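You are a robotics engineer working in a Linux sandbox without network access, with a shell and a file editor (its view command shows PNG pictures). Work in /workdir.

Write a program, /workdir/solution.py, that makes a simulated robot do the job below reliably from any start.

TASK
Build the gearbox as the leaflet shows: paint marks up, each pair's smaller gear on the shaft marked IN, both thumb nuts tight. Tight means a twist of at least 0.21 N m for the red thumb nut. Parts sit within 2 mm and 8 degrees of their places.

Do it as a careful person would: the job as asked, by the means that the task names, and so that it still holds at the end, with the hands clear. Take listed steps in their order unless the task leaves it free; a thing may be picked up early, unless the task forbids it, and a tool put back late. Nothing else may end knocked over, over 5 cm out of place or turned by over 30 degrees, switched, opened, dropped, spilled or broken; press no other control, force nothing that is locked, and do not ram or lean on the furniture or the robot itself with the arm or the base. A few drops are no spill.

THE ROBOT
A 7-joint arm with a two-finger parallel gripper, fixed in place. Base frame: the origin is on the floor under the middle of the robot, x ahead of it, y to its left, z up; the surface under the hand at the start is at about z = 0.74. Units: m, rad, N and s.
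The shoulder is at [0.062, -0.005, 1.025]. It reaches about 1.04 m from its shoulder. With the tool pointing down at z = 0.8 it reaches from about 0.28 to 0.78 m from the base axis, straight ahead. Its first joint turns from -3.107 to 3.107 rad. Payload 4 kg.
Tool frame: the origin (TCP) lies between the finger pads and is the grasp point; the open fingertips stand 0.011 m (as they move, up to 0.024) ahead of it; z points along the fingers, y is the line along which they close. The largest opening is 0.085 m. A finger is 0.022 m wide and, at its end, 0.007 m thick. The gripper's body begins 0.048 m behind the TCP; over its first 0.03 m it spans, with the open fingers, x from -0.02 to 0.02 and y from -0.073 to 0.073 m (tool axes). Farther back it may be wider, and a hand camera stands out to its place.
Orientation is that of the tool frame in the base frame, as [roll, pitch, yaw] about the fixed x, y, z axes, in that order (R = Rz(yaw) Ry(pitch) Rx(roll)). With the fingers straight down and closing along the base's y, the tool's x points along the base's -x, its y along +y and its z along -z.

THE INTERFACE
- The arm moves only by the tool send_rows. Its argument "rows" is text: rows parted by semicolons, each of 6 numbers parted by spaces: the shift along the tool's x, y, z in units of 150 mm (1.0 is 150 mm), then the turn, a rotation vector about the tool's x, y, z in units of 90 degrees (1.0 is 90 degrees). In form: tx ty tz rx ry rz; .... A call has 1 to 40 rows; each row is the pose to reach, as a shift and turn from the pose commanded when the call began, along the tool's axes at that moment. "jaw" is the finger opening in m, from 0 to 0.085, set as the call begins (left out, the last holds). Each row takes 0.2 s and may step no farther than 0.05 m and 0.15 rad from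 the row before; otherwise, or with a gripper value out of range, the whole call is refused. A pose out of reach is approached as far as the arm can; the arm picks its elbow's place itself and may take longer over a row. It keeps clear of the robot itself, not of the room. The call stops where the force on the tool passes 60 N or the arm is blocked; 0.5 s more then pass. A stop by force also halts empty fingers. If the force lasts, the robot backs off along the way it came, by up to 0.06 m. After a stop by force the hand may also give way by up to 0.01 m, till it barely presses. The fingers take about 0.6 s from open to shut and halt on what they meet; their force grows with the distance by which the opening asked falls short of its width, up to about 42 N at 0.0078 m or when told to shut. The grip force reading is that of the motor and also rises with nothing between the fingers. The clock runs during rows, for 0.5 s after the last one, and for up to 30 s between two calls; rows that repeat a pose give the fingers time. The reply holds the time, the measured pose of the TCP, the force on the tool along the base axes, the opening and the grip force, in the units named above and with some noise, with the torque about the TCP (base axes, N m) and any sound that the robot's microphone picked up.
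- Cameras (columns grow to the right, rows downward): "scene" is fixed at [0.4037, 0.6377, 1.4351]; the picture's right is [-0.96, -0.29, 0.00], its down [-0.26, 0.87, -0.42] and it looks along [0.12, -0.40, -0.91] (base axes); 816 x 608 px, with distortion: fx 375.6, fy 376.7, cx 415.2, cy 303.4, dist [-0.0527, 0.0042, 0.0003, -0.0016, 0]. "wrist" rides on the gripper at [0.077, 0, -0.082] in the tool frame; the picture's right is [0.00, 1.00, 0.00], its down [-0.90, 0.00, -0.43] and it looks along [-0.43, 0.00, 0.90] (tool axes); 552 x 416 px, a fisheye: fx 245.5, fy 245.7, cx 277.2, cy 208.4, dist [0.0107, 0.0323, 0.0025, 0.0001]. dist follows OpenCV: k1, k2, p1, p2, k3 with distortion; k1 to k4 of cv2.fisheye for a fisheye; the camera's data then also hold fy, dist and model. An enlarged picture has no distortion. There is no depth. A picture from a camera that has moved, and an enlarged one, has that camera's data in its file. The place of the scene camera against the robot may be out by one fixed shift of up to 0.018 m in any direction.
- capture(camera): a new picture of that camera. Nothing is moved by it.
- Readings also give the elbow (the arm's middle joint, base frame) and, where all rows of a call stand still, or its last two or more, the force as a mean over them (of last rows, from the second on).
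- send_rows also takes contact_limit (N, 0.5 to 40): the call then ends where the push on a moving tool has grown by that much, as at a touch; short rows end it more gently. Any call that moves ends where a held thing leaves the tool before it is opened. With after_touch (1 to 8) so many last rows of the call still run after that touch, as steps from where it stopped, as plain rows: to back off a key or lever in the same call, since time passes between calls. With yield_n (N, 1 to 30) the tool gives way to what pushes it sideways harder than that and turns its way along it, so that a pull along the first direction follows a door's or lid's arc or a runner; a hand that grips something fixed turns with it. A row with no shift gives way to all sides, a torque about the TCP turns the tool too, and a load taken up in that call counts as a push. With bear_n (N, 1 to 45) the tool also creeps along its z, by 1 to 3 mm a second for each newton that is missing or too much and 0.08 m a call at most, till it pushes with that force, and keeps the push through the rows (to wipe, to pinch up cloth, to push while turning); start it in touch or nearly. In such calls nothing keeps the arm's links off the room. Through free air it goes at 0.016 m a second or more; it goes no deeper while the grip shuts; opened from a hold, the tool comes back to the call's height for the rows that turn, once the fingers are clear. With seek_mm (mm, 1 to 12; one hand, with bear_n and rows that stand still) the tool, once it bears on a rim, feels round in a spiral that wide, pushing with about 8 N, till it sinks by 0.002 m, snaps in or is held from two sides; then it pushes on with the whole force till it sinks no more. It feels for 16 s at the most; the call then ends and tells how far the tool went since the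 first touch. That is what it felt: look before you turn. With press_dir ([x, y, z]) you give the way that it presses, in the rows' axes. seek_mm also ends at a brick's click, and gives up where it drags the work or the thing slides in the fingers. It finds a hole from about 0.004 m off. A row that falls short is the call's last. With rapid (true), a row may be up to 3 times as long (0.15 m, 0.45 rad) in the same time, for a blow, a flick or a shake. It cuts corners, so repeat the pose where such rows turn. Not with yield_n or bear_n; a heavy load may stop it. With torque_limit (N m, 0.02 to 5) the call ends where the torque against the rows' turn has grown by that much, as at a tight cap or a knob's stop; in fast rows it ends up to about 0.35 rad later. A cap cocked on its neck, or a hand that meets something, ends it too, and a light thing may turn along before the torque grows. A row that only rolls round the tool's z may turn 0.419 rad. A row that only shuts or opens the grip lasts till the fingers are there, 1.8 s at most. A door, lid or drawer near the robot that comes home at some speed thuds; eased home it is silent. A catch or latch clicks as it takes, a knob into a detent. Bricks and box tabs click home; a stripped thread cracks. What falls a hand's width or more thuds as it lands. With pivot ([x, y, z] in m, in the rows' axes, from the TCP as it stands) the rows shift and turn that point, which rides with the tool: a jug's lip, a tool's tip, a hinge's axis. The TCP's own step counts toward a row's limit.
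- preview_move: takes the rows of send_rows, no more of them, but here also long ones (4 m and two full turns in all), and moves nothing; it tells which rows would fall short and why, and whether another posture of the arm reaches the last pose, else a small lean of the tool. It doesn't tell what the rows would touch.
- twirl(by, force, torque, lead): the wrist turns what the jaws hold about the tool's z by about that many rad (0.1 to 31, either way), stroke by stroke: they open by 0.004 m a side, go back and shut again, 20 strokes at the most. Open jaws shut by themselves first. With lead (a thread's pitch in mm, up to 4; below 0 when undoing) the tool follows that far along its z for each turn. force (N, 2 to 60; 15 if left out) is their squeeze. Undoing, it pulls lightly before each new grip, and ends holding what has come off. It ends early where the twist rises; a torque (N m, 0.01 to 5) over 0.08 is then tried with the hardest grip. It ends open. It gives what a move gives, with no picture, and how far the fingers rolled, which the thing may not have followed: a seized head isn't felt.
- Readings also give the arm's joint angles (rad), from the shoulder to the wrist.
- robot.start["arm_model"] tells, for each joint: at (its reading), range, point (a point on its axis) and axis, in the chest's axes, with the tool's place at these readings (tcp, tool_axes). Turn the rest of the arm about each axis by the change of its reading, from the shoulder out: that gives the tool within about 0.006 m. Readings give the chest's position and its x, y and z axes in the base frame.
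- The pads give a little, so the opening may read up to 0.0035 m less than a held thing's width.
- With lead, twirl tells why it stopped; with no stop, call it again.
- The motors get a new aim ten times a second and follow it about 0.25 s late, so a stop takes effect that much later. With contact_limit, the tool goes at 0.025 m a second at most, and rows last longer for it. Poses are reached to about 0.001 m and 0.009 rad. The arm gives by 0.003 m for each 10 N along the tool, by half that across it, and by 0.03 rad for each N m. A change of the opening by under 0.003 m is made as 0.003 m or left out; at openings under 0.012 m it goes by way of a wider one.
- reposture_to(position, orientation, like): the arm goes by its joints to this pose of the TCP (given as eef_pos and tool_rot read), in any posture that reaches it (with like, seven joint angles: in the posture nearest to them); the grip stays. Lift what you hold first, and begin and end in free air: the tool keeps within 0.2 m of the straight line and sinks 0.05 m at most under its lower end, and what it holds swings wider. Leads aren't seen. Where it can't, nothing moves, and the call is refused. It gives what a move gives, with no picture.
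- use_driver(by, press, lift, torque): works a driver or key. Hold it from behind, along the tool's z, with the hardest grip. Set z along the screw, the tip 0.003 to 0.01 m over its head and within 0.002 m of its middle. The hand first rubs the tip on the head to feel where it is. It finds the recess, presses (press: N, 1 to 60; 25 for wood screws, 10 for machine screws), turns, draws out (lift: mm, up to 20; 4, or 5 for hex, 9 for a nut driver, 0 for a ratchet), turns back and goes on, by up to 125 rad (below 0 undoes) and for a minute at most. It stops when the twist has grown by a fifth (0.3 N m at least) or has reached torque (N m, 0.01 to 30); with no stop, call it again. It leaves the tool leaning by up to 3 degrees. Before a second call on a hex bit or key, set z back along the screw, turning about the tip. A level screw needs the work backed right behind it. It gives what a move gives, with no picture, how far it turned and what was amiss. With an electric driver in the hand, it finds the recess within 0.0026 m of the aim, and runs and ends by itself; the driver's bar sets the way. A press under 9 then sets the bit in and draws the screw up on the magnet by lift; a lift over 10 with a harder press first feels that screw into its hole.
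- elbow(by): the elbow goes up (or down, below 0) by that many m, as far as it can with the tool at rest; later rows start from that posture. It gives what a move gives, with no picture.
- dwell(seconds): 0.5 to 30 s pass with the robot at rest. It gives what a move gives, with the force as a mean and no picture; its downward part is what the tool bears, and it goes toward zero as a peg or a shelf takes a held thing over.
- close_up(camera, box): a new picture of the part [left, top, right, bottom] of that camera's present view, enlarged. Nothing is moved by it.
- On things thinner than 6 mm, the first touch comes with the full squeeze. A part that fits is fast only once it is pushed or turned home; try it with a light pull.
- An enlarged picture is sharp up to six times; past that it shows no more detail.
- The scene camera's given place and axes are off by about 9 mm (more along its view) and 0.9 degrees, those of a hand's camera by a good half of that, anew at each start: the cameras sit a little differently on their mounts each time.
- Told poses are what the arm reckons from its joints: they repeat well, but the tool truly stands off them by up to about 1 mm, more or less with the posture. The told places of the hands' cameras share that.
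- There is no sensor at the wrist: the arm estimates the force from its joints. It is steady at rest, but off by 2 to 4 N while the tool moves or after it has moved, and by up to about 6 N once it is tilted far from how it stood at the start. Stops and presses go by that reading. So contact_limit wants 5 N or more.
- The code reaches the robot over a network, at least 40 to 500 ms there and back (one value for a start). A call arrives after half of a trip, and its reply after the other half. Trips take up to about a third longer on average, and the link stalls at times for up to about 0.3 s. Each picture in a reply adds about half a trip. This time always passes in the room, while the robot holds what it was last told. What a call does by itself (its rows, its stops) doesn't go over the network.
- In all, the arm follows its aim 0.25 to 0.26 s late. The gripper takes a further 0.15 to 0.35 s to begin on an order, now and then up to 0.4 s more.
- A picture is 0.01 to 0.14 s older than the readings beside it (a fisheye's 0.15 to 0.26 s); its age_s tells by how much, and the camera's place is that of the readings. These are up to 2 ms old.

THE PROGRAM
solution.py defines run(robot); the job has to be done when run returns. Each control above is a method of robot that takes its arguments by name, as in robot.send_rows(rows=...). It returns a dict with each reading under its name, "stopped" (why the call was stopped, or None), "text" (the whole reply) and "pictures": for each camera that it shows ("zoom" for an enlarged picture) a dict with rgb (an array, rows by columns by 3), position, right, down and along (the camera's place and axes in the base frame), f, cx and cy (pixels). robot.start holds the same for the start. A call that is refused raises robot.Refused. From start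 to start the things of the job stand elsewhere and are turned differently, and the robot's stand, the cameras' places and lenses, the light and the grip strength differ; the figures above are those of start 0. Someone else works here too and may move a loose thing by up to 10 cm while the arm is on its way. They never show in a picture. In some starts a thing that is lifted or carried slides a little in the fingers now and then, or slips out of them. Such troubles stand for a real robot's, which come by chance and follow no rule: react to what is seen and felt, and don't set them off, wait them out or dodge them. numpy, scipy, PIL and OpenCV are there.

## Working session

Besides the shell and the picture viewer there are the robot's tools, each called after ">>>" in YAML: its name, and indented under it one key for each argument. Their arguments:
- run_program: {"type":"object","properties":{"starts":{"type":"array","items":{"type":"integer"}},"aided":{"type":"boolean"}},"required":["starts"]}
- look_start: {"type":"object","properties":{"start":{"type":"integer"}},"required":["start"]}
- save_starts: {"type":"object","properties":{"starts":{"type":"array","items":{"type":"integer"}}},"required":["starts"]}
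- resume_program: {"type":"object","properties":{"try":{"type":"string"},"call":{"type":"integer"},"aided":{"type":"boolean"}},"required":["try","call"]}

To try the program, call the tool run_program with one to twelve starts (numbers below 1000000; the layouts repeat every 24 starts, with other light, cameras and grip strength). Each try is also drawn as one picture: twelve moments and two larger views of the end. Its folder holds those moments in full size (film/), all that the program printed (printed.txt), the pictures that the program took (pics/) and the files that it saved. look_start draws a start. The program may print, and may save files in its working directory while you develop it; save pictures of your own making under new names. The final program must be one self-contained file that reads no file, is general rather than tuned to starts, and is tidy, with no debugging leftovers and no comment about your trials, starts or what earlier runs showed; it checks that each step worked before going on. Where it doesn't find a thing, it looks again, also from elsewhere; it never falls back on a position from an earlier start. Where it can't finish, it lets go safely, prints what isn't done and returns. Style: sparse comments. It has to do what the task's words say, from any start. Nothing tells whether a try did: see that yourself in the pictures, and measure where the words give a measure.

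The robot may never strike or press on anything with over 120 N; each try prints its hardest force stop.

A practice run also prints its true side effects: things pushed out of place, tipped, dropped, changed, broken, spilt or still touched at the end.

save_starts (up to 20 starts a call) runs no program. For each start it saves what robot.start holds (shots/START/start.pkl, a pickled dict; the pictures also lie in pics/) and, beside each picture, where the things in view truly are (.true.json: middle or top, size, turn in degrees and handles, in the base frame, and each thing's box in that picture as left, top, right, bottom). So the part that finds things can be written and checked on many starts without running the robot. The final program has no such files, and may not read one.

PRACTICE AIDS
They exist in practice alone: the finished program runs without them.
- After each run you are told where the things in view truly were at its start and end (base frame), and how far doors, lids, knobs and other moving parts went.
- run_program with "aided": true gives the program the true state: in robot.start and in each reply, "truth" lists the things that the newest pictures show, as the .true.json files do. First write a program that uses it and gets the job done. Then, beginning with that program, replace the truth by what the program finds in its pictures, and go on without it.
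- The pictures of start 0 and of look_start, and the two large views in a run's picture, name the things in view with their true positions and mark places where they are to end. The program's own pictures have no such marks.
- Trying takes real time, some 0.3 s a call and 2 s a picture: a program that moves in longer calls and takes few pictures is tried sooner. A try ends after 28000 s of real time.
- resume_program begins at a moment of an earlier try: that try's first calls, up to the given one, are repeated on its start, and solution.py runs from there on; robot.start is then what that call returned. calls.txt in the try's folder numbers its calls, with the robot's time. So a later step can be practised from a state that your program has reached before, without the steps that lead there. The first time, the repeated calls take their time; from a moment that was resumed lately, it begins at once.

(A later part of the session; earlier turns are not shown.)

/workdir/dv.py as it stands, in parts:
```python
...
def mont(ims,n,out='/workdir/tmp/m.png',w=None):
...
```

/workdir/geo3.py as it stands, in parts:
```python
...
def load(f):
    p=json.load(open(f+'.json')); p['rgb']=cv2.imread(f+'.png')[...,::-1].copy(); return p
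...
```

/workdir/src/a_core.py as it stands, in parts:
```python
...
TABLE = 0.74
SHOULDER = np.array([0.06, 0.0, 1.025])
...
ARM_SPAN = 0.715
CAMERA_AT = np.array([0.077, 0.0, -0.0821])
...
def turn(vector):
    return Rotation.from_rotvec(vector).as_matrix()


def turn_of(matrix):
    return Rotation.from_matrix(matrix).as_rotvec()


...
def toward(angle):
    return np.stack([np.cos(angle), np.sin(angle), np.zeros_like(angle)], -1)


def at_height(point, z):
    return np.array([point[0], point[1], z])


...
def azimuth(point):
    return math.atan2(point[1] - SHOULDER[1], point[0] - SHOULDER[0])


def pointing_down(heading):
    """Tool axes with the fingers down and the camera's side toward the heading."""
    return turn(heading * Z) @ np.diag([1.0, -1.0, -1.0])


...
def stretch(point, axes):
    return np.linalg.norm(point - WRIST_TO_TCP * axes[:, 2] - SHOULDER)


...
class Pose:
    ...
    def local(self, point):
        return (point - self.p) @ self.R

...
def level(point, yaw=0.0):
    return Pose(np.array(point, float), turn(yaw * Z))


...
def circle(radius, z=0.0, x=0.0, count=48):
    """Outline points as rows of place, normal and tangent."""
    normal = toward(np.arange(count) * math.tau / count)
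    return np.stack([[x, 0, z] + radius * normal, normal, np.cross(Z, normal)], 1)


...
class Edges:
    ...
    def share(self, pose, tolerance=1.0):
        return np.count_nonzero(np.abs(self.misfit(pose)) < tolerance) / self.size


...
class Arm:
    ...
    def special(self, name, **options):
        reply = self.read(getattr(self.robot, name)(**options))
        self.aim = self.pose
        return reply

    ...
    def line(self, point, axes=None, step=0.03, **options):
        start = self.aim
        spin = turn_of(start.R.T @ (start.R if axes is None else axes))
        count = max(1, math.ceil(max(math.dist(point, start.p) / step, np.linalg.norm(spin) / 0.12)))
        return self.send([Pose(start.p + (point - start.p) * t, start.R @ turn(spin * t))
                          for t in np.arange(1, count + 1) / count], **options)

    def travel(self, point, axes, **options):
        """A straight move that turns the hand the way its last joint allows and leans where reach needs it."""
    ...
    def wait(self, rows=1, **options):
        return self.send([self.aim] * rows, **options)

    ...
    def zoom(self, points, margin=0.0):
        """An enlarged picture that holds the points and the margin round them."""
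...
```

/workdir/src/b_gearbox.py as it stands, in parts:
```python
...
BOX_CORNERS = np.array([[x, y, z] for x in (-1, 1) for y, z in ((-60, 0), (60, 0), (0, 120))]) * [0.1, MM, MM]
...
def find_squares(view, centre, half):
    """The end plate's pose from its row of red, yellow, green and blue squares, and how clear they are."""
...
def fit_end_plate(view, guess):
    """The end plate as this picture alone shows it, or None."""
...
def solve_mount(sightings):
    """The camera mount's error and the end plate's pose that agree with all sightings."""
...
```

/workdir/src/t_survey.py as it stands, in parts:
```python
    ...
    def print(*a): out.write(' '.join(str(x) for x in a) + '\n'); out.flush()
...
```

```bash
cd /workdir && cat src/b_gearbox.py && cat src/t_survey.py && cat dev.py dv.py
```

```text
# ---------------------------------------------------------------- the end plate
# Its frame: origin in the middle of the dark base's top, x from IN to OUT, the numbered squares at -y.

BASE_TOP = 12 * MM
SHAFT_X, SHAFT_TOP = 19.8 * MM, 120 * MM
PILLAR_X, PILLAR_TOP, STUD_TOP = 82 * MM, 94 * MM, 119 * MM
FLOOR = 11 * MM
SQUARES = np.array([[x, -51, 0] for x in (-40, -20, 0, 20, 40)]) * MM
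BASE_OUTLINE = np.concatenate([rectangle(109.4 * MM, 59.4 * MM, 6 * MM, (24, 14))]
                              + [rectangle(8 * MM, 6 * MM, 1.5 * MM, (5, 4), square) for square in SQUARES])
BOX_CORNERS = np.array([[x, y, z] for x in (-1, 1) for y, z in ((-60, 0), (60, 0), (0, 120))]) * [0.1, MM, MM]


def rod_outline(view, box, x):
    """The top and sides of the shaft or stud at x."""
    eye = box.local(view.eye.p)
    if abs(x) < 0.05:
        return np.concatenate([circle(4.5 * MM, SHAFT_TOP, x, 36), flanks(x, 6 * MM, 0.095, 0.116, eye, 10)])
    return np.concatenate([circle(3 * MM, STUD_TOP, x, 24), flanks(x, 4 * MM, 0.107, 0.117, eye, 8)])


def end_plate_outline(view, box):
    return np.concatenate([BASE_OUTLINE] + [rod_outline(view, box, x) for x in (-PILLAR_X, -SHAFT_X, SHAFT_X, PILLAR_X)])


def find_squares(view, centre, half):
    """The end plate's pose from its row of red, yellow, green and blue squares, and how clear they are."""
    grid = plane_grid(level(at_height(centre, TABLE + BASE_TOP)), half, half, MM)
    r, g, b = cv2.blur(view.colours(grid), (5, 5)).transpose(2, 0, 1)
    brightest = np.maximum(np.maximum(r, g), b) + 25
    strengths = [r - np.maximum(g, b), np.minimum(r, g) - b - np.abs(r - g), g - np.maximum(r, b), b - np.maximum(r, g)]
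    maps = []
    for strength in strengths:
        mask = np.clip(strength / brightest / 0.2, 0, 1) * view.shows(grid).astype(np.float32)
        maps.append(cv2.blur(mask, (11, 11)) - cv2.blur(mask, (35, 35)))
    best = (0.0, None)
    for yaw in np.radians(np.arange(0, 360, 2)):
        total = 0
        for colour, square in zip(maps, SQUARES):
            shift = np.c_[np.eye(2), -toward(yaw)[:2] * square[0] / MM]
            total = total + cv2.warpAffine(colour, shift, colour.shape[::-1])
        cell = np.unravel_index(total.argmax(), total.shape)
        if total[cell] > best[0]:
            best = (total[cell], level(grid[cell] - turn(yaw * Z) @ SQUARES[2], yaw))
    return best[1], best[0] / 4


def fit_end_plate(view, guess):
    """The end plate as this picture alone shows it, or None."""
    box, _ = find_squares(view, guess(SQUARES[2]), 0.075)
    if box is None:
        return None
    shifts = plane_grid(level(0 * Z), 3 * MM, 3 * MM, 1.5 * MM).reshape(-1, 3)
    poses = [level(slid(view, box(SQUARES[2]) + shift, box.p[2] + rise) - turn(yaw * Z) @ SQUARES[2], yaw)
             for rise in np.arange(-30, 31, 2.5) * MM for shift in shifts
             for yaw in box.yaw + np.radians(np.arange(-4, 5))]
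    box, _ = clearest([view], poses, BASE_OUTLINE[::2], MM)
    slack = (0.01, 0.01, 0.01, 0.02, 0.02, 0.02)
    box, _ = fit([view], box, BASE_OUTLINE, (2.5 * MM, 2 * MM, 1.5 * MM), slack)
    box, found = fit([view], box, end_plate_outline, (1.5 * MM, 1.2 * MM, MM), slack)
    return (box, found[0]) if found[0].share(box) > 0.45 else None


def solve_mount(sightings):
    """The camera mount's error and the end plate's pose that agree with all sightings."""
    start = level(sightings[0][0].p, sightings[0][0].yaw)

    def misfit(x):
        box = start.nudged(x[6:])
        for _, edges in sightings:
            edges.view.eye = edges.view.told.nudged(x[:6])
        priors = [x[:3] / 0.01, x[3:6] / 0.02, x[9:11] / 0.001, [(box.p[2] - TABLE - BASE_TOP) / 0.0002]]
        return np.concatenate([edges.misfit(box) for _, edges in sightings] + priors)

    x = least_squares(misfit, np.zeros(12), x_scale=MM, loss='soft_l1').x
    x = least_squares(misfit, x, x_scale=MM, loss='cauchy').x
    return x[:6], start.nudged(x[6:]), np.median(np.abs(misfit(x)))


import pickle
def run(robot):
    arm = Arm(robot); log = []
    def keep(tag, v):
        p = dict(v.lens); p.update(tag=tag, truth=arm.reply.get('truth')); log.append(p); return v
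    out = open('out.txt', 'w')
    def print(*a): out.write(' '.join(str(x) for x in a) + '\n'); out.flush()
    try:
        p = toward(0.5) * 0.45 + SHOULDER * [1, 1, 0] + 1.02 * Z
        arm.line(at_height(arm.aim.p, 1.05))
        arm.travel(p, pointing_down(0.5))
        arm.special('reposture_to', position=list(p), orientation=[math.pi, 0, 0.5], like=[0.5, 0.37, 0, 1.5, 0, 1.28, 0])
        print(arm.reply['joint angles'], arm.reply['time'], arm.reply['stopped'])
        v = keep('first', arm.whole_view())
        box, sc = find_squares(v, p + 0.05 * toward(0.5), 0.35)
        print('first', box.p, math.degrees(box.yaw), sc)
        S = []
        for x, y, z, h, lean in ((-0.03, -0.05, 0.20, 150, 0), (0, -0.11, 0.17, 90, 0), (0.03, -0.05, 0.20, 20, 0), (0.0, -0.03, 0.17, 0, -0.25), (0.04, -0.07, 0.19, -20, 0.3)):
            pt = box([x, y, z])
            arm.travel(pt, pointing_down(box.yaw + math.radians(h)) @ turn(lean * Y)); arm.wait()
            v = keep('cal', arm.zoom(box(BOX_CORNERS), 0.01))
            s = fit_end_plate(v, box)
            print(s and (s[0].p, s[0].yaw, s[0].tilt, s[1].share(s[0])), arm.reply['joint angles'])
            if s: S.append(s)
        arm.mount, box, err = solve_mount(S)
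        print('mount', arm.mount, box.p, math.degrees(box.yaw), turn_of(box.R), err)
        log.append(dict(tag='cal_result', mount=arm.mount, p=box.p, R=box.R, truth=robot.start.get('truth')))
        arm.line(at_height(arm.aim.p, 1.04))
        for side in (-1, 1):
            c = box([0.3 * side, -0.02, 0])
            h = azimuth(c)
            R = pointing_down(h) @ turn(0.1 * Y)
            pt = at_height(c, 1.14) - R @ CAMERA_AT
            ok = arm.travel(pt, R); arm.wait()
            print('survey', ok, arm.pose.p - pt, arm.pose.tilt, arm.reply['joint angles'], arm.reply['stopped'])
            keep('whole', arm.whole_view())
            for b in ([130, 5, 297, 172], [255, 5, 422, 172], [130, 125, 297, 292], [255, 125, 422, 292]):
                keep('tile', View(robot.close_up(camera='wrist', box=b)['pictures']['zoom'], arm.mount))
    finally:
        pickle.dump(log, open('log.pkl', 'wb'))
import glob,pickle,sys,json,os
for f in sorted(glob.glob('/workdir/src/[a-m]_*.py')): exec(compile(open(f).read(),f,'exec'))
from dv import mont
np.set_printoptions(precision=4,suppress=True,linewidth=160)
def dots(view,P,im=None,col=(255,0,0),r=0):
    im=view.image.astype(np.uint8).copy() if im is None else im
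    for u,v in view.pixels(np.atleast_2d(P)):
        if 0<=u<im.shape[1]-1 and 0<=v<im.shape[0]-1: cv2.circle(im,(int(round(u)),int(round(v))),r,col,-1)
    return im
def loadpic(f):
    f=f[:-4] if f.endswith('.png') else f
    p=json.load(open(f+'.json')); p['rgb']=cv2.imread(f+'.png')[...,::-1].copy(); return p
import sys,pickle,cv2,numpy as np,re
def mont(ims,n,out='/workdir/tmp/m.png',w=None):
    L=[]
    for im in ims:
        tag=None
        if isinstance(im,tuple): tag,im=im
        if im.ndim==2: im=np.dstack([im]*3)
        im=np.ascontiguousarray(np.clip(im,0,255).astype(np.uint8)[...,::-1])
        if w: im=cv2.resize(im,(w,int(im.shape[0]*w/im.shape[1])),interpolation=cv2.INTER_AREA if w<im.shape[1] else cv2.INTER_CUBIC)
        if tag: cv2.putText(im,str(tag),(4,14),0,0.5,(255,0,255),1)
        L.append(im)
    H=max(i.shape[0] for i in L); W=max(i.shape[1] for i in L)
    L=[np.pad(i,((0,H-i.shape[0]),(0,W-i.shape[1]),(0,0))) for i in L]
    while len(L)%n: L.append(np.zeros_like(L[0]))
    cv2.imwrite(out,np.vstack([np.hstack(L[i:i+n]) for i in range(0,len(L),n)]))
if __name__=='__main__':
    log=pickle.load(open(sys.argv[1],'rb'))
    sel=[(f"{i} {p['tag']}",p['rgb']) for i,p in enumerate(log) if re.search(sys.argv[2],p['tag'])]
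    mont(sel,int(sys.argv[3]),w=int(sys.argv[4]) if len(sys.argv)>4 else None)
```

View /workdir/start0/pics/000_scene.png

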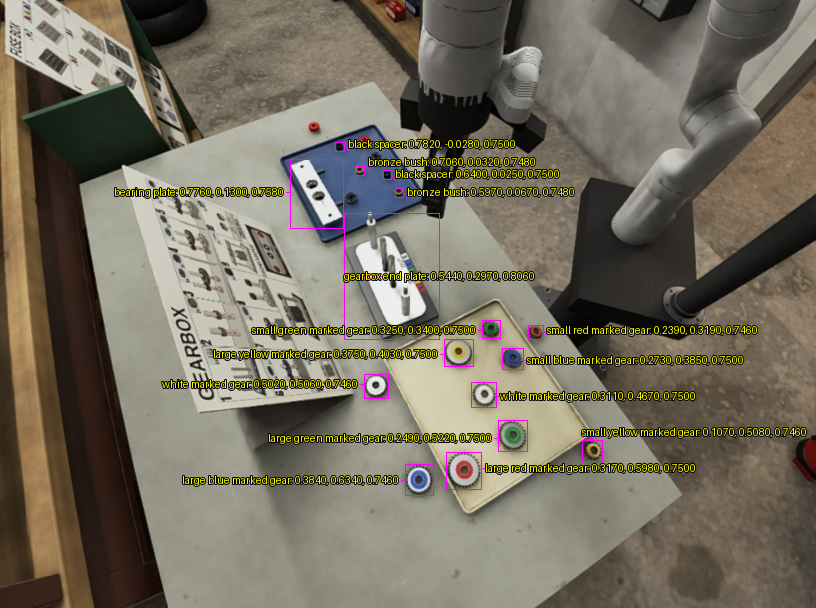

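```bash
cd /workdir && ls runs runs/008* shots/0 shots/0/pics && cat runs/008*/out.txt && python3 -c "
import json
d=json.load(open('shots/0/pics/000_scene.true.json')) if __import__('os').path.exists('shots/0/pics/000_scene.true.json') else None
print(json.dumps(d)[:3000])"
```

```text
runs:
003_start1
004_start1
005_start1
006_start1
006_start7
007_start1
007_start17
008_start17

runs/008_start17:
calls.txt
film
film.png
log.pkl
out.txt
pics
printed.txt
solution.py

shots/0:
pics
start.pkl

shots/0/pics:
000_scene.json
000_scene.png
000_scene.true.json
000_wrist.json
000_wrist.png
000_wrist.true.json
[0.51, 0.358, 0.019, 1.501, -0.007, 1.279, 0.012] 7.6 None
first [0.55191694 0.37661316 0.752     ] -41.99999999999999 0.6525011
None [0.536, 0.707, -0.3, 1.169, 0.199, 1.299, 1.058]
(array([0.55049432, 0.37088306, 0.74751682]), -0.7408237286430598, 0.010182861435308494, np.float64(0.5251396648044693)) [0.574, 0.588, -0.059, 1.457, 0.033, 1.096, 0.201]
None [0.7, 0.71, 0.237, 1.134, -0.161, 1.312, -0.86]
(array([0.5516974 , 0.37406721, 0.75454919]), -0.7505069345649582, 0.01394252740100428, np.float64(0.4748603351955307)) [0.611, 0.824, 0.209, 1.04, -0.391, 1.401, -1.105]
(array([0.54891641, 0.38272352, 0.75442483]), -0.7363503288444961, 0.02935502411412313, np.float64(0.49162011173184356)) [0.981, 0.752, 0.525, 1.203, -0.052, 1.285, -1.644]
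mount [ 0.00174998 -0.00824929  0.01449342  0.01198609 -0.00618425 -0.02396795] [0.55199056 0.37554282 0.73714198] -41.82218800293151 [ 0.01005468 -0.00352976 -0.72992964] 0.9435294494586781
survey True [-5.56103622e-04  9.09959361e-05 -6.22984949e-04] 0.09600182372543878 [1.08, 0.515, -0.11, 1.166, 0.058, 1.367, -0.042] None
survey True [-2.30758122e-05  8.60179157e-04 -2.29849489e-05] 0.10101251365293465 [0.274, 0.827, 0.176, 0.588, -0.136, 1.63, 0.054] None
{"time_s": 0.0, "things": [{"name": "gearbox end plate", "centre": [0.544, 0.297, 0.806], "size": [0.22, 0.12, 0.132], "yaw": -50.0, "tilt": 0, "foot_top_z": [0.74, 0.872], "box": [344, 213, 439, 339]}, {"name": "bronze bush", "centre": [0.597, 0.067, 0.748], "size": [0.02, 0.02, 0.009], "yaw": -45.0, "tilt": 0, "foot_top_z": [0.744, 0.753], "box": [395, 188, 403, 197]}, {"name": "bronze bush", "centre": [0.706, 0.032, 0.748], "size": [0.02, 0.02, 0.009], "yaw": -135.0, "tilt": 0, "foot_top_z": [0.744, 0.753], "box": [355, 166, 364, 175]}, {"name": "small red marked gear", "centre": [0.239, 0.319, 0.746], "size": [0.028, 0.028, 0.012], "yaw": 107.0, "tilt": 0, "foot_top_z": [0.74, 0.752], "box": [528, 325, 543, 339]}, {"name": "large red marked gear", "centre": [0.317, 0.598, 0.75], "size": [0.057, 0.057, 0.012], "yaw": -127.0, "tilt": 0, "foot_top_z": [0.744, 0.756], "box": [446, 452, 481, 489]}, {"name": "small yellow marked gear", "centre": [0.107, 0.508, 0.746], "size": [0.032, 0.032, 0.012], "yaw": 72.0, "tilt": 0, "foot_top_z": [0.74, 0.752], "box": [582, 440, 602, 461]}, {"name": "large yellow marked gear", "centre": [0.375, 0.403, 0.75], "size": [0.053, 0.053, 0.012], "yaw": -45.0, "tilt": 0, "foot_top_z": [0.744, 0.756], "box": [444, 339, 473, 366]}, {"name": "small green marked gear", "centre": [0.325, 0.34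, 0.75], "size": [0.035, 0.035, 0.012], "yaw": -45.0, "tilt": 0, "foot_top_z": [0.744, 0.756], "box": [482, 320, 500, 338]}, {"name": "large green marked gear", "centre": [0.249, 0.522, 0.75], "size": [0.05, 0.05, 0.012], "yaw": 8.0, "tilt": 0, "foot_top_z": [0.744, 0.756], "box": [498, 420, 527, 451]}, {"name": "small blue marked gear", "centre": [0.273, 0.385, 0.75], "size": [0.039, 0.039, 0.012], "yaw": 123.0, "tilt": 0, "foot_top_z": [0.744, 0.756], "box": [502, 348, 523, 369]}, {"name": "large blue marked gear", "centre": [0.384, 0.634, 0.746], "size": [0.046, 0.046, 0.012], "yaw": -139.0, "tilt": 0, "foot_top_z": [0.74, 0.752], "box": [405, 464, 433, 495]}, {"name": "white marked gear", "centre": [0.311, 0.467, 0.75], "size": [0.043, 0.042, 0.012], "yaw": -45.0, "tilt": 0, "foot_top_z": [0.744, 0.756], "box": [471, 382, 496, 407]}, {"name": "white marked gear", "centre": [0.502, 0.506, 0.746], "size": [0.043, 0.042, 0.012], "yaw": -30.0, "tilt": 0, "foot_top_z": [0.74, 0.752], "box": [364, 374, 388, 398]}, {"name": "black spacer", "centre": [0.64, 0.025, 0.75], "size": [0.019, 0.019, 0.012], "yaw": -45.0, "tilt": 0, "foot_top_z": [0.744, 0.756], "box": [383, 170, 391, 179]}, {"name": "black spacer", "centre": [0.782, -0.028, 0.75], "size": [0.019, 0.019, 0.012], "yaw": 149.0, "tilt": 0, "foot_top_z": [0.744, 0.756], "box": [335, 142, 344, 151]}, {"name": "bearing plate", "centre": [0.776, 0.13, 0.758], "size": [0.196, 0.044, 0.012], "yaw": -44.0, "tilt": 0, "foot_top_z": [0.752, 0.764], "box": [290, 159, 343, 228]}]}
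```

```bash
cd /workdir && cat > d2.py <<'E'
from dev import *
import matplotlib
E
python3 -c "import matplotlib" ; cat > d2.py <<'E'
from dev import *
im=np.full((700,1300,3),255,np.uint8)
def px(q): return (int(650+q[0]*1000),int(350-q[1]*1000))
for s in range(24):
    T=json.load(open(f'shots/{s}/pics/000_scene.true.json'))['things']+json.load(open(f'shots/{s}/pics/000_wrist.true.json'))['things']
    b=[t for t in T if 'end plate' in t['name']][0]
    st=pickle.load(open(f'shots/{s}/start.pkl','rb'))
    B=level(b['centre'],math.radians(b['yaw']))
    print(s,b['centre'],b['yaw'],st['eef_pos'],st['tool_rot'],st['pictures']['scene']['position'],sorted(set(t['name'] for t in T if 'gear' not in t['name'])))
    for t in T:
        q=B.local(np.array(t['centre']))
        col=(255,0,0) if 'marked' in t['name'] else (0,0,255) if 'bearing plate' in t['name'] else (0,150,0)
        cv2.circle(im,px(q),4,col,-1)
    cv2.circle(im,px(B.local(SHOULDER)),3,(0,0,0),1)
for x in np.arange(-.6,.61,.1):
    cv2.line(im,px((x,-.35)),px((x,.35)),(200,200,200))
    cv2.line(im,px((-.65,x)),px((.65,x)),(200,200,200))
mont([im],1)
E
python3 d2.py
```

```text
0 [0.544, 0.297, 0.806] -50.0 [0.4562, 0.295, 1.0577] [3.141, 0.0, -3.142] [0.4037 0.6377 1.4351] ['bearing plate', 'black spacer', 'bronze bush']
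1 [0.569, 0.261, 0.806] -45.0 [0.276, 0.3675, 1.0513] [-3.14, 0.0, 3.14] [ 0.4121 -0.4794  1.2831] ['bearing plate', 'black spacer', 'bronze bush']
2 [0.483, 0.301, 0.806] -47.0 [0.4544, 0.0731, 1.0334] [3.141, 0.002, -3.141] [0.2281 0.6343 1.2773] ['bearing plate', 'black spacer', 'bronze bush']
3 [0.555, 0.369, 0.806] -50.0 [0.2929, 0.3544, 1.0844] [3.142, 0.0, -3.14] [0.3992 0.6388 1.4343] ['bearing plate', 'black spacer', 'bronze bush']
4 [0.613, 0.303, 0.806] -47.0 [0.4184, 0.1893, 1.0629] [-3.142, -0.002, 3.141] [ 0.2357 -0.4817  1.2834] ['bearing plate', 'black spacer', 'bronze bush']
5 [0.597, 0.352, 0.806] -52.0 [0.4569, 0.0532, 1.0473] [3.142, 0.002, -3.141] [0.066  0.6383 1.4384] ['bearing plate', 'black spacer', 'bronze bush']
6 [0.527, 0.342, 0.806] -59.0 [0.3439, 0.3047, 1.0171] [3.141, 0.0, 3.141] [ 0.4106 -0.4748  1.4483] ['bearing plate', 'black spacer', 'bronze bush']
7 [0.469, 0.289, 0.806] -36.0 [0.2415, 0.3917, 1.0281] [3.14, 0.0, -3.141] [ 0.2307 -0.6284  1.2833] ['bearing plate', 'black spacer', 'bronze bush']
8 [0.519, 0.325, 0.806] -51.0 [0.032, 0.3753, 1.0983] [-3.14, 0.0, 3.141] [0.2197 0.4886 1.4339] ['bearing plate', 'black spacer', 'bronze bush']
9 [0.628, 0.244, 0.806] -47.0 [0.451, 0.0932, 1.1005] [3.142, 0.001, 3.14] [0.237  0.6398 1.4389] ['bearing plate', 'black spacer', 'bronze bush']
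10 [0.476, 0.358, 0.806] -38.0 [0.0526, 0.416, 1.074] [-3.141, 0.0, -3.14] [ 0.4055 -0.6273  1.4423] ['bearing plate', 'black spacer', 'bronze bush']
11 [0.551, 0.302, 0.806] -48.0 [0.4795, 0.2952, 0.9965] [-3.141, 0.0, -3.142] [ 0.3997 -0.4733  1.4472] ['bearing plate', 'black spacer', 'bronze bush']
12 [0.652, 0.324, 0.806] -57.0 [0.366, 0.2785, 1.0856] [3.141, 0.002, 3.142] [ 0.2293 -0.6224  1.2926] ['bearing plate', 'black spacer', 'bronze bush']
13 [0.546, 0.289, 0.806] -47.0 [0.4613, 0.0087, 1.0406] [3.141, 0.0, 3.142] [0.0673 0.4959 1.4374] ['bearing plate', 'black spacer', 'bronze bush']
14 [0.578, 0.264, 0.806] -41.0 [0.4522, 0.1445, 1.0273] [-3.14, -0.001, -3.142] [0.4058 0.6336 1.2776] ['bearing plate', 'black spacer', 'bronze bush', 'small ball bearing']
15 [0.621, 0.367, 0.806] -52.0 [0.4667, 0.2785, 1.0543] [3.141, 0.0, -3.142] [0.3959 0.49   1.4337] ['bearing plate', 'black spacer', 'bronze bush']
16 [0.563, 0.375, 0.806] -56.0 [0.2292, 0.4152, 1.0534] [3.141, 0.0, -3.142] [ 0.2384 -0.4816  1.2855] ['bearing plate', 'black spacer', 'bronze bush']
17 [0.556, 0.37, 0.806] -43.0 [0.3036, 0.2875, 1.0126] [3.142, 0.0, 3.14] [0.4004 0.4938 1.2728] ['bearing plate', 'black spacer', 'bronze bush']
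18 [0.598, 0.346, 0.806] -33.0 [0.4595, -0.0298, 1.033] [3.141, 0.002, -3.14] [0.2286 0.6362 1.4363] ['bearing plate', 'black spacer', 'bronze bush']
19 [0.498, 0.305, 0.806] -39.0 [0.234, 0.3955, 1.0328] [3.141, 0.0, 3.141] [ 0.414  -0.6262  1.289 ] ['bearing plate', 'black spacer', 'bronze bush']
20 [0.589, 0.329, 0.806] -44.0 [0.459, 0.0264, 1.0631] [-3.141, 0.002, -3.14] [ 0.4049 -0.473   1.2885] ['bearing plate', 'black spacer', 'bronze bush']
21 [0.605, 0.269, 0.806] -55.0 [0.4894, 0.0623, 1.0536] [3.14, 0.0, -3.14] [0.3972 0.6309 1.2791] ['bearing plate', 'black spacer', 'bronze bush']
22 [0.647, 0.236, 0.806] -49.0 [0.4583, 0.0338, 1.0831] [3.141, 0.0, -3.141] [0.4105 0.4889 1.4358] ['bearing plate', 'black spacer', 'bronze bush']
23 [0.625, 0.224, 0.806] -38.0 [0.4593, -0.0348, 1.0629] [3.14, 0.004, -3.141] [ 0.2333 -0.4771  1.2862] ['bearing plate', 'black spacer', 'bronze bush']Traceback (most recent call last):
  File "<string>", line 1, in <module>
    import matplotlib
ModuleNotFoundError: No module named 'matplotlib'
```

View /workdir/tmp/m.png

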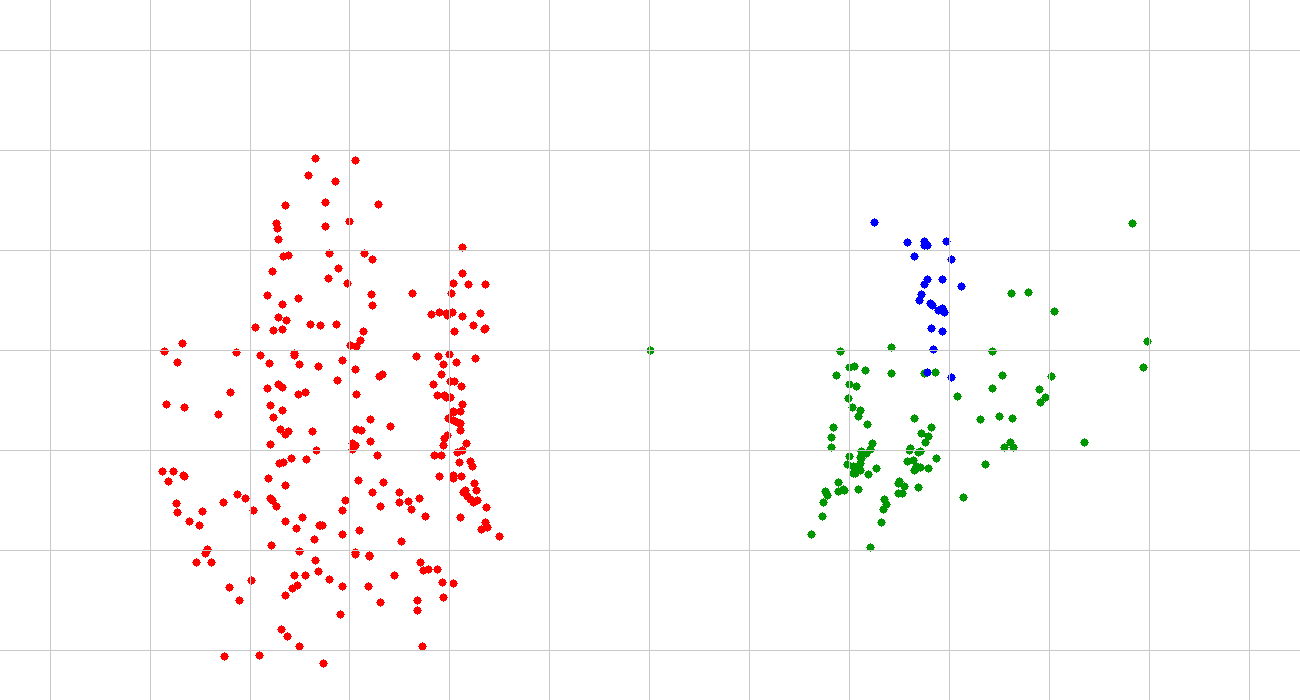

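```bash
cd /workdir && cat >> src/a_core.py <<'E'

    def look_down(self, point, height, radius):
        """A picture of the table round the point, from about that height over it."""
        out = toward(azimuth(point))
        axes = pointing_down(azimuth(point)) @ turn(0.2 * Y)
        place = at_height(point, TABLE + height) - axes @ CAMERA_AT
        while stretch(place, axes) > ARM_SPAN:
            place = place - 0.01 * out
            axes = axes @ turn(0.03 * Y)
        self.travel(place, axes)
        self.wait()
        return self.zoom(point, radius)
E
cat > src/t_survey.py <<'E'


import pickle
def run(robot):
    arm = Arm(robot); log = []
    def keep(tag, v):
        p = dict(v.lens); p.update(tag=tag, truth=arm.reply.get('truth')); log.append(p); return v
    out = open('out.txt', 'w')
    def print(*a): out.write(' '.join(str(x) for x in a) + '\n'); out.flush()
    try:
        p = toward(0.5) * 0.47 + SHOULDER * [1, 1, 0] + 1.06 * Z
        arm.line(at_height(arm.aim.p, 1.06))
        arm.travel(p, pointing_down(0.5))
        arm.special('reposture_to', position=list(p), orientation=[math.pi, 0, 0.5], like=[0.5, 0.37, 0, 1.5, 0, 1.28, 0])
        print(arm.reply['joint angles'], arm.reply['time'], arm.reply['stopped'])
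        c = at_height(SHOULDER + 0.58 * toward(0.5), TABLE)
        v = keep('first', arm.look_down(c, 0.42, 0.27))
        box, sc = find_squares(v, c, 0.3)
        print('first', box.p, math.degrees(box.yaw), sc)
        S = []
        for x, y, z, h, lean in ((-0.03, -0.06, 0.20, 150, 0), (0, -0.11, 0.18, 90, 0), (0.03, -0.06, 0.20, 20, 0), (-0.03, -0.05, 0.22, 0, -0.15), (0.04, -0.07, 0.20, -20, 0.3), (0, -0.08, 0.26, 70, 0.2)):
            pt = box([x, y, z])
            arm.travel(pt, pointing_down(box.yaw + math.radians(h)) @ turn(lean * Y)); arm.wait()
            v = keep('cal', arm.zoom(box(BOX_CORNERS), 0.01))
            s = fit_end_plate(v, box)
            print(s and (s[0].p, s[0].yaw, s[0].tilt, s[1].share(s[0])), arm.reply['joint angles'], arm.reply['stopped'])
            if s: S.append(s)
        arm.mount, box, err = solve_mount(S)
        print('mount', arm.mount, box.p, math.degrees(box.yaw), turn_of(box.R), err)
        log.append(dict(tag='cal_result', mount=arm.mount, p=box.p, R=box.R, truth=robot.start.get('truth')))
        arm.line(at_height(arm.aim.p, 1.05))
        for x, y in ((-.2, -.24), (-.42, -.24), (-.42, -.03), (-.42, .18), (-.2, .18), (-.2, -.03), (.2, -.03), (.2, .18), (.42, .18), (.42, -.03), (.42, -.24), (.2, -.24)):
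            keep('tile', arm.look_down(box([x, y, 0]), 0.4, 0.165))
            print('tile', x, y, arm.pose.tilt, arm.reply['joint angles'], arm.reply['stopped'])
    finally:
        pickle.dump(log, open('log.pkl', 'wb'))
E
cat src/a_core.py src/b_gearbox.py src/t_survey.py > solution.py
```

```text
(no output)
```

>>> run_program:
  starts: [0,2,12]
  aided: true

```text
start 0: the program ran to its end; ended at 68 s after 61 calls; force stops 0; side effects: none; picture: runs/009_start0/film.png
truly, at the start (base frame, m): gearbox end plate middle [0.544, 0.297, 0.806], turned -50.0 degrees; bronze bush middle [0.597, 0.067, 0.748], turned -45.0 degrees; bronze bush middle [0.706, 0.032, 0.748], turned -135.0 degrees; small red marked gear middle [0.239, 0.319, 0.746], turned 107.0 degrees; large red marked gear middle [0.317, 0.598, 0.75], turned -127.0 degrees; small yellow marked gear middle [0.107, 0.508, 0.746], turned 72.0 degrees; large yellow marked gear middle [0.375, 0.403, 0.75], turned -45.0 degrees; small green marked gear middle [0.325, 0.34, 0.75], turned -45.0 degrees; large green marked gear middle [0.249, 0.522, 0.75], turned 8.0 degrees; small blue marked gear middle [0.273, 0.385, 0.75], turned 123.0 degrees; large blue marked gear middle [0.384, 0.634, 0.746], turned -139.0 degrees; white marked gear middle [0.311, 0.467, 0.75], turned -45.0 degrees; white marked gear middle [0.502, 0.506, 0.746], turned -30.0 degrees; black spacer middle [0.64, 0.025, 0.75], turned -45.0 degrees; black spacer middle [0.782, -0.028, 0.75], turned 149.0 degrees; bearing plate middle [0.776, 0.13, 0.758], turned -44.0 degrees
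truly, at the end (base frame, m): gearbox end plate middle [0.544, 0.297, 0.806], turned -50.0 degrees; bronze bush middle [0.597, 0.067, 0.748], turned -45.0 degrees; bronze bush middle [0.706, 0.032, 0.748], turned -135.0 degrees; small red marked gear middle [0.239, 0.319, 0.746], turned 107.0 degrees; large red marked gear middle [0.317, 0.598, 0.75], turned -127.0 degrees; small yellow marked gear middle [0.107, 0.508, 0.746], turned 72.0 degrees; large yellow marked gear middle [0.375, 0.403, 0.75], turned -45.0 degrees; small green marked gear middle [0.325, 0.34, 0.75], turned -45.0 degrees; large green marked gear middle [0.249, 0.522, 0.75], turned 8.0 degrees; small blue marked gear middle [0.273, 0.385, 0.75], turned 123.0 degrees; large blue marked gear middle [0.384, 0.634, 0.746], turned -139.0 degrees; white marked gear middle [0.311, 0.467, 0.75], turned -45.0 degrees; white marked gear middle [0.502, 0.506, 0.746], turned -30.0 degrees; black spacer middle [0.64, 0.025, 0.75], turned -45.0 degrees; black spacer middle [0.782, -0.028, 0.75], turned 149.0 degrees; bearing plate middle [0.776, 0.13, 0.758], turned -44.0 degrees

start 2: the program ran to its end; ended at 84 s after 61 calls; force stops 0; side effects: none; picture: runs/009_start2/film.png
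truly, at the start (base frame, m): gearbox end plate middle [0.483, 0.301, 0.806], turned -47.0 degrees; bronze bush middle [0.532, 0.068, 0.748], turned -45.0 degrees; bronze bush middle [0.579, 0.114, 0.748], turned -45.0 degrees; small red marked gear middle [0.096, 0.379, 0.746], turned 57.0 degrees; large red marked gear middle [0.321, 0.66, 0.746], turned 22.0 degrees; small yellow marked gear middle [0.204, 0.367, 0.75], turned 24.0 degrees; large yellow marked gear middle [0.304, 0.403, 0.75], turned -45.0 degrees; small green marked gear middle [0.254, 0.34, 0.75], turned -45.0 degrees; large green marked gear middle [0.177, 0.53, 0.75], turned -45.0 degrees; small blue marked gear middle [0.109, 0.45, 0.75], turned -14.0 degrees; large blue marked gear middle [0.27, 0.567, 0.75], turned -92.0 degrees; white marked gear middle [0.044, 0.521, 0.746], turned 124.0 degrees; white marked gear middle [0.36, 0.485, 0.75], turned 163.0 degrees; black spacer middle [0.575, 0.025, 0.75], turned -45.0 degrees; black spacer middle [0.711, -0.021, 0.75], turned 169.0 degrees; bearing plate middle [0.749, 0.169, 0.755], turned -44.0 degrees
truly, at the end (base frame, m): gearbox end plate middle [0.483, 0.301, 0.806], turned -47.0 degrees; bronze bush middle [0.532, 0.068, 0.748], turned -45.0 degrees; bronze bush middle [0.579, 0.114, 0.748], turned -45.0 degrees; small red marked gear middle [0.096, 0.379, 0.746], turned 57.0 degrees; large red marked gear middle [0.321, 0.66, 0.746], turned 22.0 degrees; small yellow marked gear middle [0.204, 0.367, 0.75], turned 24.0 degrees; large yellow marked gear middle [0.304, 0.403, 0.75], turned -45.0 degrees; small green marked gear middle [0.254, 0.34, 0.75], turned -45.0 degrees; large green marked gear middle [0.177, 0.53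, 0.75], turned -45.0 degrees; small blue marked gear middle [0.109, 0.45, 0.75], turned -14.0 degrees; large blue marked gear middle [0.27, 0.567, 0.75], turned -92.0 degrees; white marked gear middle [0.044, 0.521, 0.746], turned 124.0 degrees; white marked gear middle [0.36, 0.485, 0.75], turned 163.0 degrees; black spacer middle [0.575, 0.025, 0.75], turned -45.0 degrees; black spacer middle [0.711, -0.021, 0.75], turned 169.0 degrees; bearing plate middle [0.749, 0.169, 0.755], turned -44.0 degrees

start 12: the program ran to its end; ended at 83 s after 61 calls; force stops 0; side effects: none; picture: runs/009_start12/film.png
truly, at the start (base frame, m): gearbox end plate middle [0.652, 0.324, 0.806], turned -57.0 degrees; bronze bush middle [0.688, 0.085, 0.748], turned -45.0 degrees; bronze bush middle [0.734, 0.131, 0.748], turned -45.0 degrees; small red marked gear middle [0.217, 0.481, 0.746], turned -171.0 degrees; large red marked gear middle [0.411, 0.624, 0.75], turned -45.0 degrees; small yellow marked gear middle [0.273, 0.612, 0.746], turned 104.0 degrees; large yellow marked gear middle [0.481, 0.439, 0.75], turned -45.0 degrees; small green marked gear middle [0.431, 0.375, 0.75], turned -45.0 degrees; large green marked gear middle [0.332, 0.362, 0.746], turned -92.0 degrees; small blue marked gear middle [0.325, 0.506, 0.75], turned 140.0 degrees; large blue marked gear middle [0.475, 0.56, 0.75], turned -45.0 degrees; white marked gear middle [0.373, 0.552, 0.75], turned -127.0 degrees; white marked gear middle [0.519, 0.516, 0.75], turned -45.0 degrees; black spacer middle [0.731, 0.043, 0.75], turned -45.0 degrees; black spacer middle [0.764, 0.109, 0.75], turned 60.0 degrees; bearing plate middle [0.893, 0.153, 0.759], turned -136.0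 degrees
truly, at the end (base frame, m): gearbox end plate middle [0.652, 0.324, 0.806], turned -57.0 degrees; bronze bush middle [0.688, 0.085, 0.748], turned -45.0 degrees; bronze bush middle [0.734, 0.131, 0.748], turned -45.0 degrees; small red marked gear middle [0.217, 0.481, 0.746], turned -171.0 degrees; large red marked gear middle [0.411, 0.624, 0.75], turned -45.0 degrees; small yellow marked gear middle [0.273, 0.612, 0.746], turned 104.0 degrees; large yellow marked gear middle [0.481, 0.439, 0.75], turned -45.0 degrees; small green marked gear middle [0.431, 0.375, 0.75], turned -45.0 degrees; large green marked gear middle [0.332, 0.362, 0.746], turned -92.0 degrees; small blue marked gear middle [0.325, 0.506, 0.75], turned 140.0 degrees; large blue marked gear middle [0.475, 0.56, 0.75], turned -45.0 degrees; white marked gear middle [0.373, 0.552, 0.75], turned -127.0 degrees; white marked gear middle [0.519, 0.516, 0.75], turned -45.0 degrees; black spacer middle [0.731, 0.043, 0.75], turned -45.0 degrees; black spacer middle [0.764, 0.109, 0.75], turned 60.0 degrees; bearing plate middle [0.893, 0.153, 0.759], turned -136.0 degrees
```

```bash
cd /workdir && cat runs/009_start12/out.txt && python3 dv.py runs/009_start12/log.pkl 'first|^cal$|tile' 5 380
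```

```text
[0.572, 0.386, 0.117, 1.33, -0.045, 1.428, 0.042] 7.2 None
first [0.64724834 0.31909269 0.752     ] -58.00000000000002 0.7100867
(array([0.65485369, 0.31786042, 0.74867314]), -0.989216361259427, 0.03250983240838983, np.float64(0.5)) [0.482, 0.794, -0.134, 0.972, 0.096, 1.379, 1.012] None
(array([0.64798566, 0.3191308 , 0.7483739 ]), -0.9896391097070002, 0.01248166807662743, np.float64(0.8156424581005587)) [0.532, 0.674, 0.094, 1.262, -0.065, 1.204, 0.124] None
(array([0.64440975, 0.32575186, 0.74945869]), -0.990850500343433, 0.009752270044128144, np.float64(0.7905027932960894)) [0.606, 0.812, 0.393, 0.963, -0.284, 1.412, -0.946] None
(array([0.64562738, 0.32829926, 0.74932406]), -0.990432571664825, 0.008016227996991657, np.float64(0.9022346368715084)) [0.616, 0.833, 0.396, 0.866, -0.435, 1.527, -1.319] None
(array([0.6471373 , 0.32819355, 0.74878627]), -0.990708707728443, 0.00887541461708691, np.float64(0.776536312849162)) [0.805, 0.895, 0.637, 0.904, -0.188, 1.494, -1.703] None
(array([0.64625183, 0.31972601, 0.74785536]), -0.9904689094726263, 0.011593672072219284, np.float64(0.8547486033519553)) [0.644, 0.56, 0.222, 1.23, -0.07, 1.169, -0.236] None
mount [-0.00219861 -0.00087359 -0.00501691  0.01041384 -0.00358273  0.00324514] [0.65145924 0.3240982  0.75289429] -57.02134949421582 [-5.84912988e-04 -7.48293545e-04 -9.95210289e-01] 0.481620945776045
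tile -0.2 -0.24 0.19900041139391433 [0.86, 0.091, -0.047, 1.791, 0.003, 1.059, 0.0] None
tile -0.42 -0.24 0.19903199825491405 [1.168, 0.354, -0.166, 1.454, 0.073, 1.141, -0.059] None
tile -0.42 -0.03 0.20300616149889983 [1.068, 0.824, -0.087, 0.634, 0.066, 1.484, -0.017] None
tile -0.42 0.18 0.47100249058950217 [0.965, 0.89, -0.066, 0.583, 0.059, 1.197, -0.019] None
tile -0.2 0.18 0.3800031753305567 [0.737, 0.86, -0.038, 0.611, 0.03, 1.292, -0.007] None
tile -0.2 -0.03 0.20100622451414907 [0.764, 0.571, -0.07, 1.103, 0.04, 1.267, -0.021] None
tile 0.2 -0.03 0.1970063543306201 [0.262, 0.648, 0.127, 0.96, -0.086, 1.342, 0.051] None
tile 0.2 0.18 0.41300289425100595 [0.318, 0.867, 0.106, 0.606, -0.096, 1.258, 0.035] None
tile 0.42 0.18 0.5300021645900194 [0.105, 0.916, 0.133, 0.557, -0.124, 1.141, 0.037] None
tile 0.42 -0.03 0.26200065489318336 [-0.021, 0.888, 0.147, 0.513, -0.124, 1.484, 0.035] None
tile 0.42 -0.24 0.19900041139391492 [-0.15, 0.515, 0.187, 1.197, -0.106, 1.239, 0.073] None
tile 0.2 -0.24 0.1970323317497664 [0.093, 0.187, 0.058, 1.676, -0.017, 1.082, 0.019] None
```

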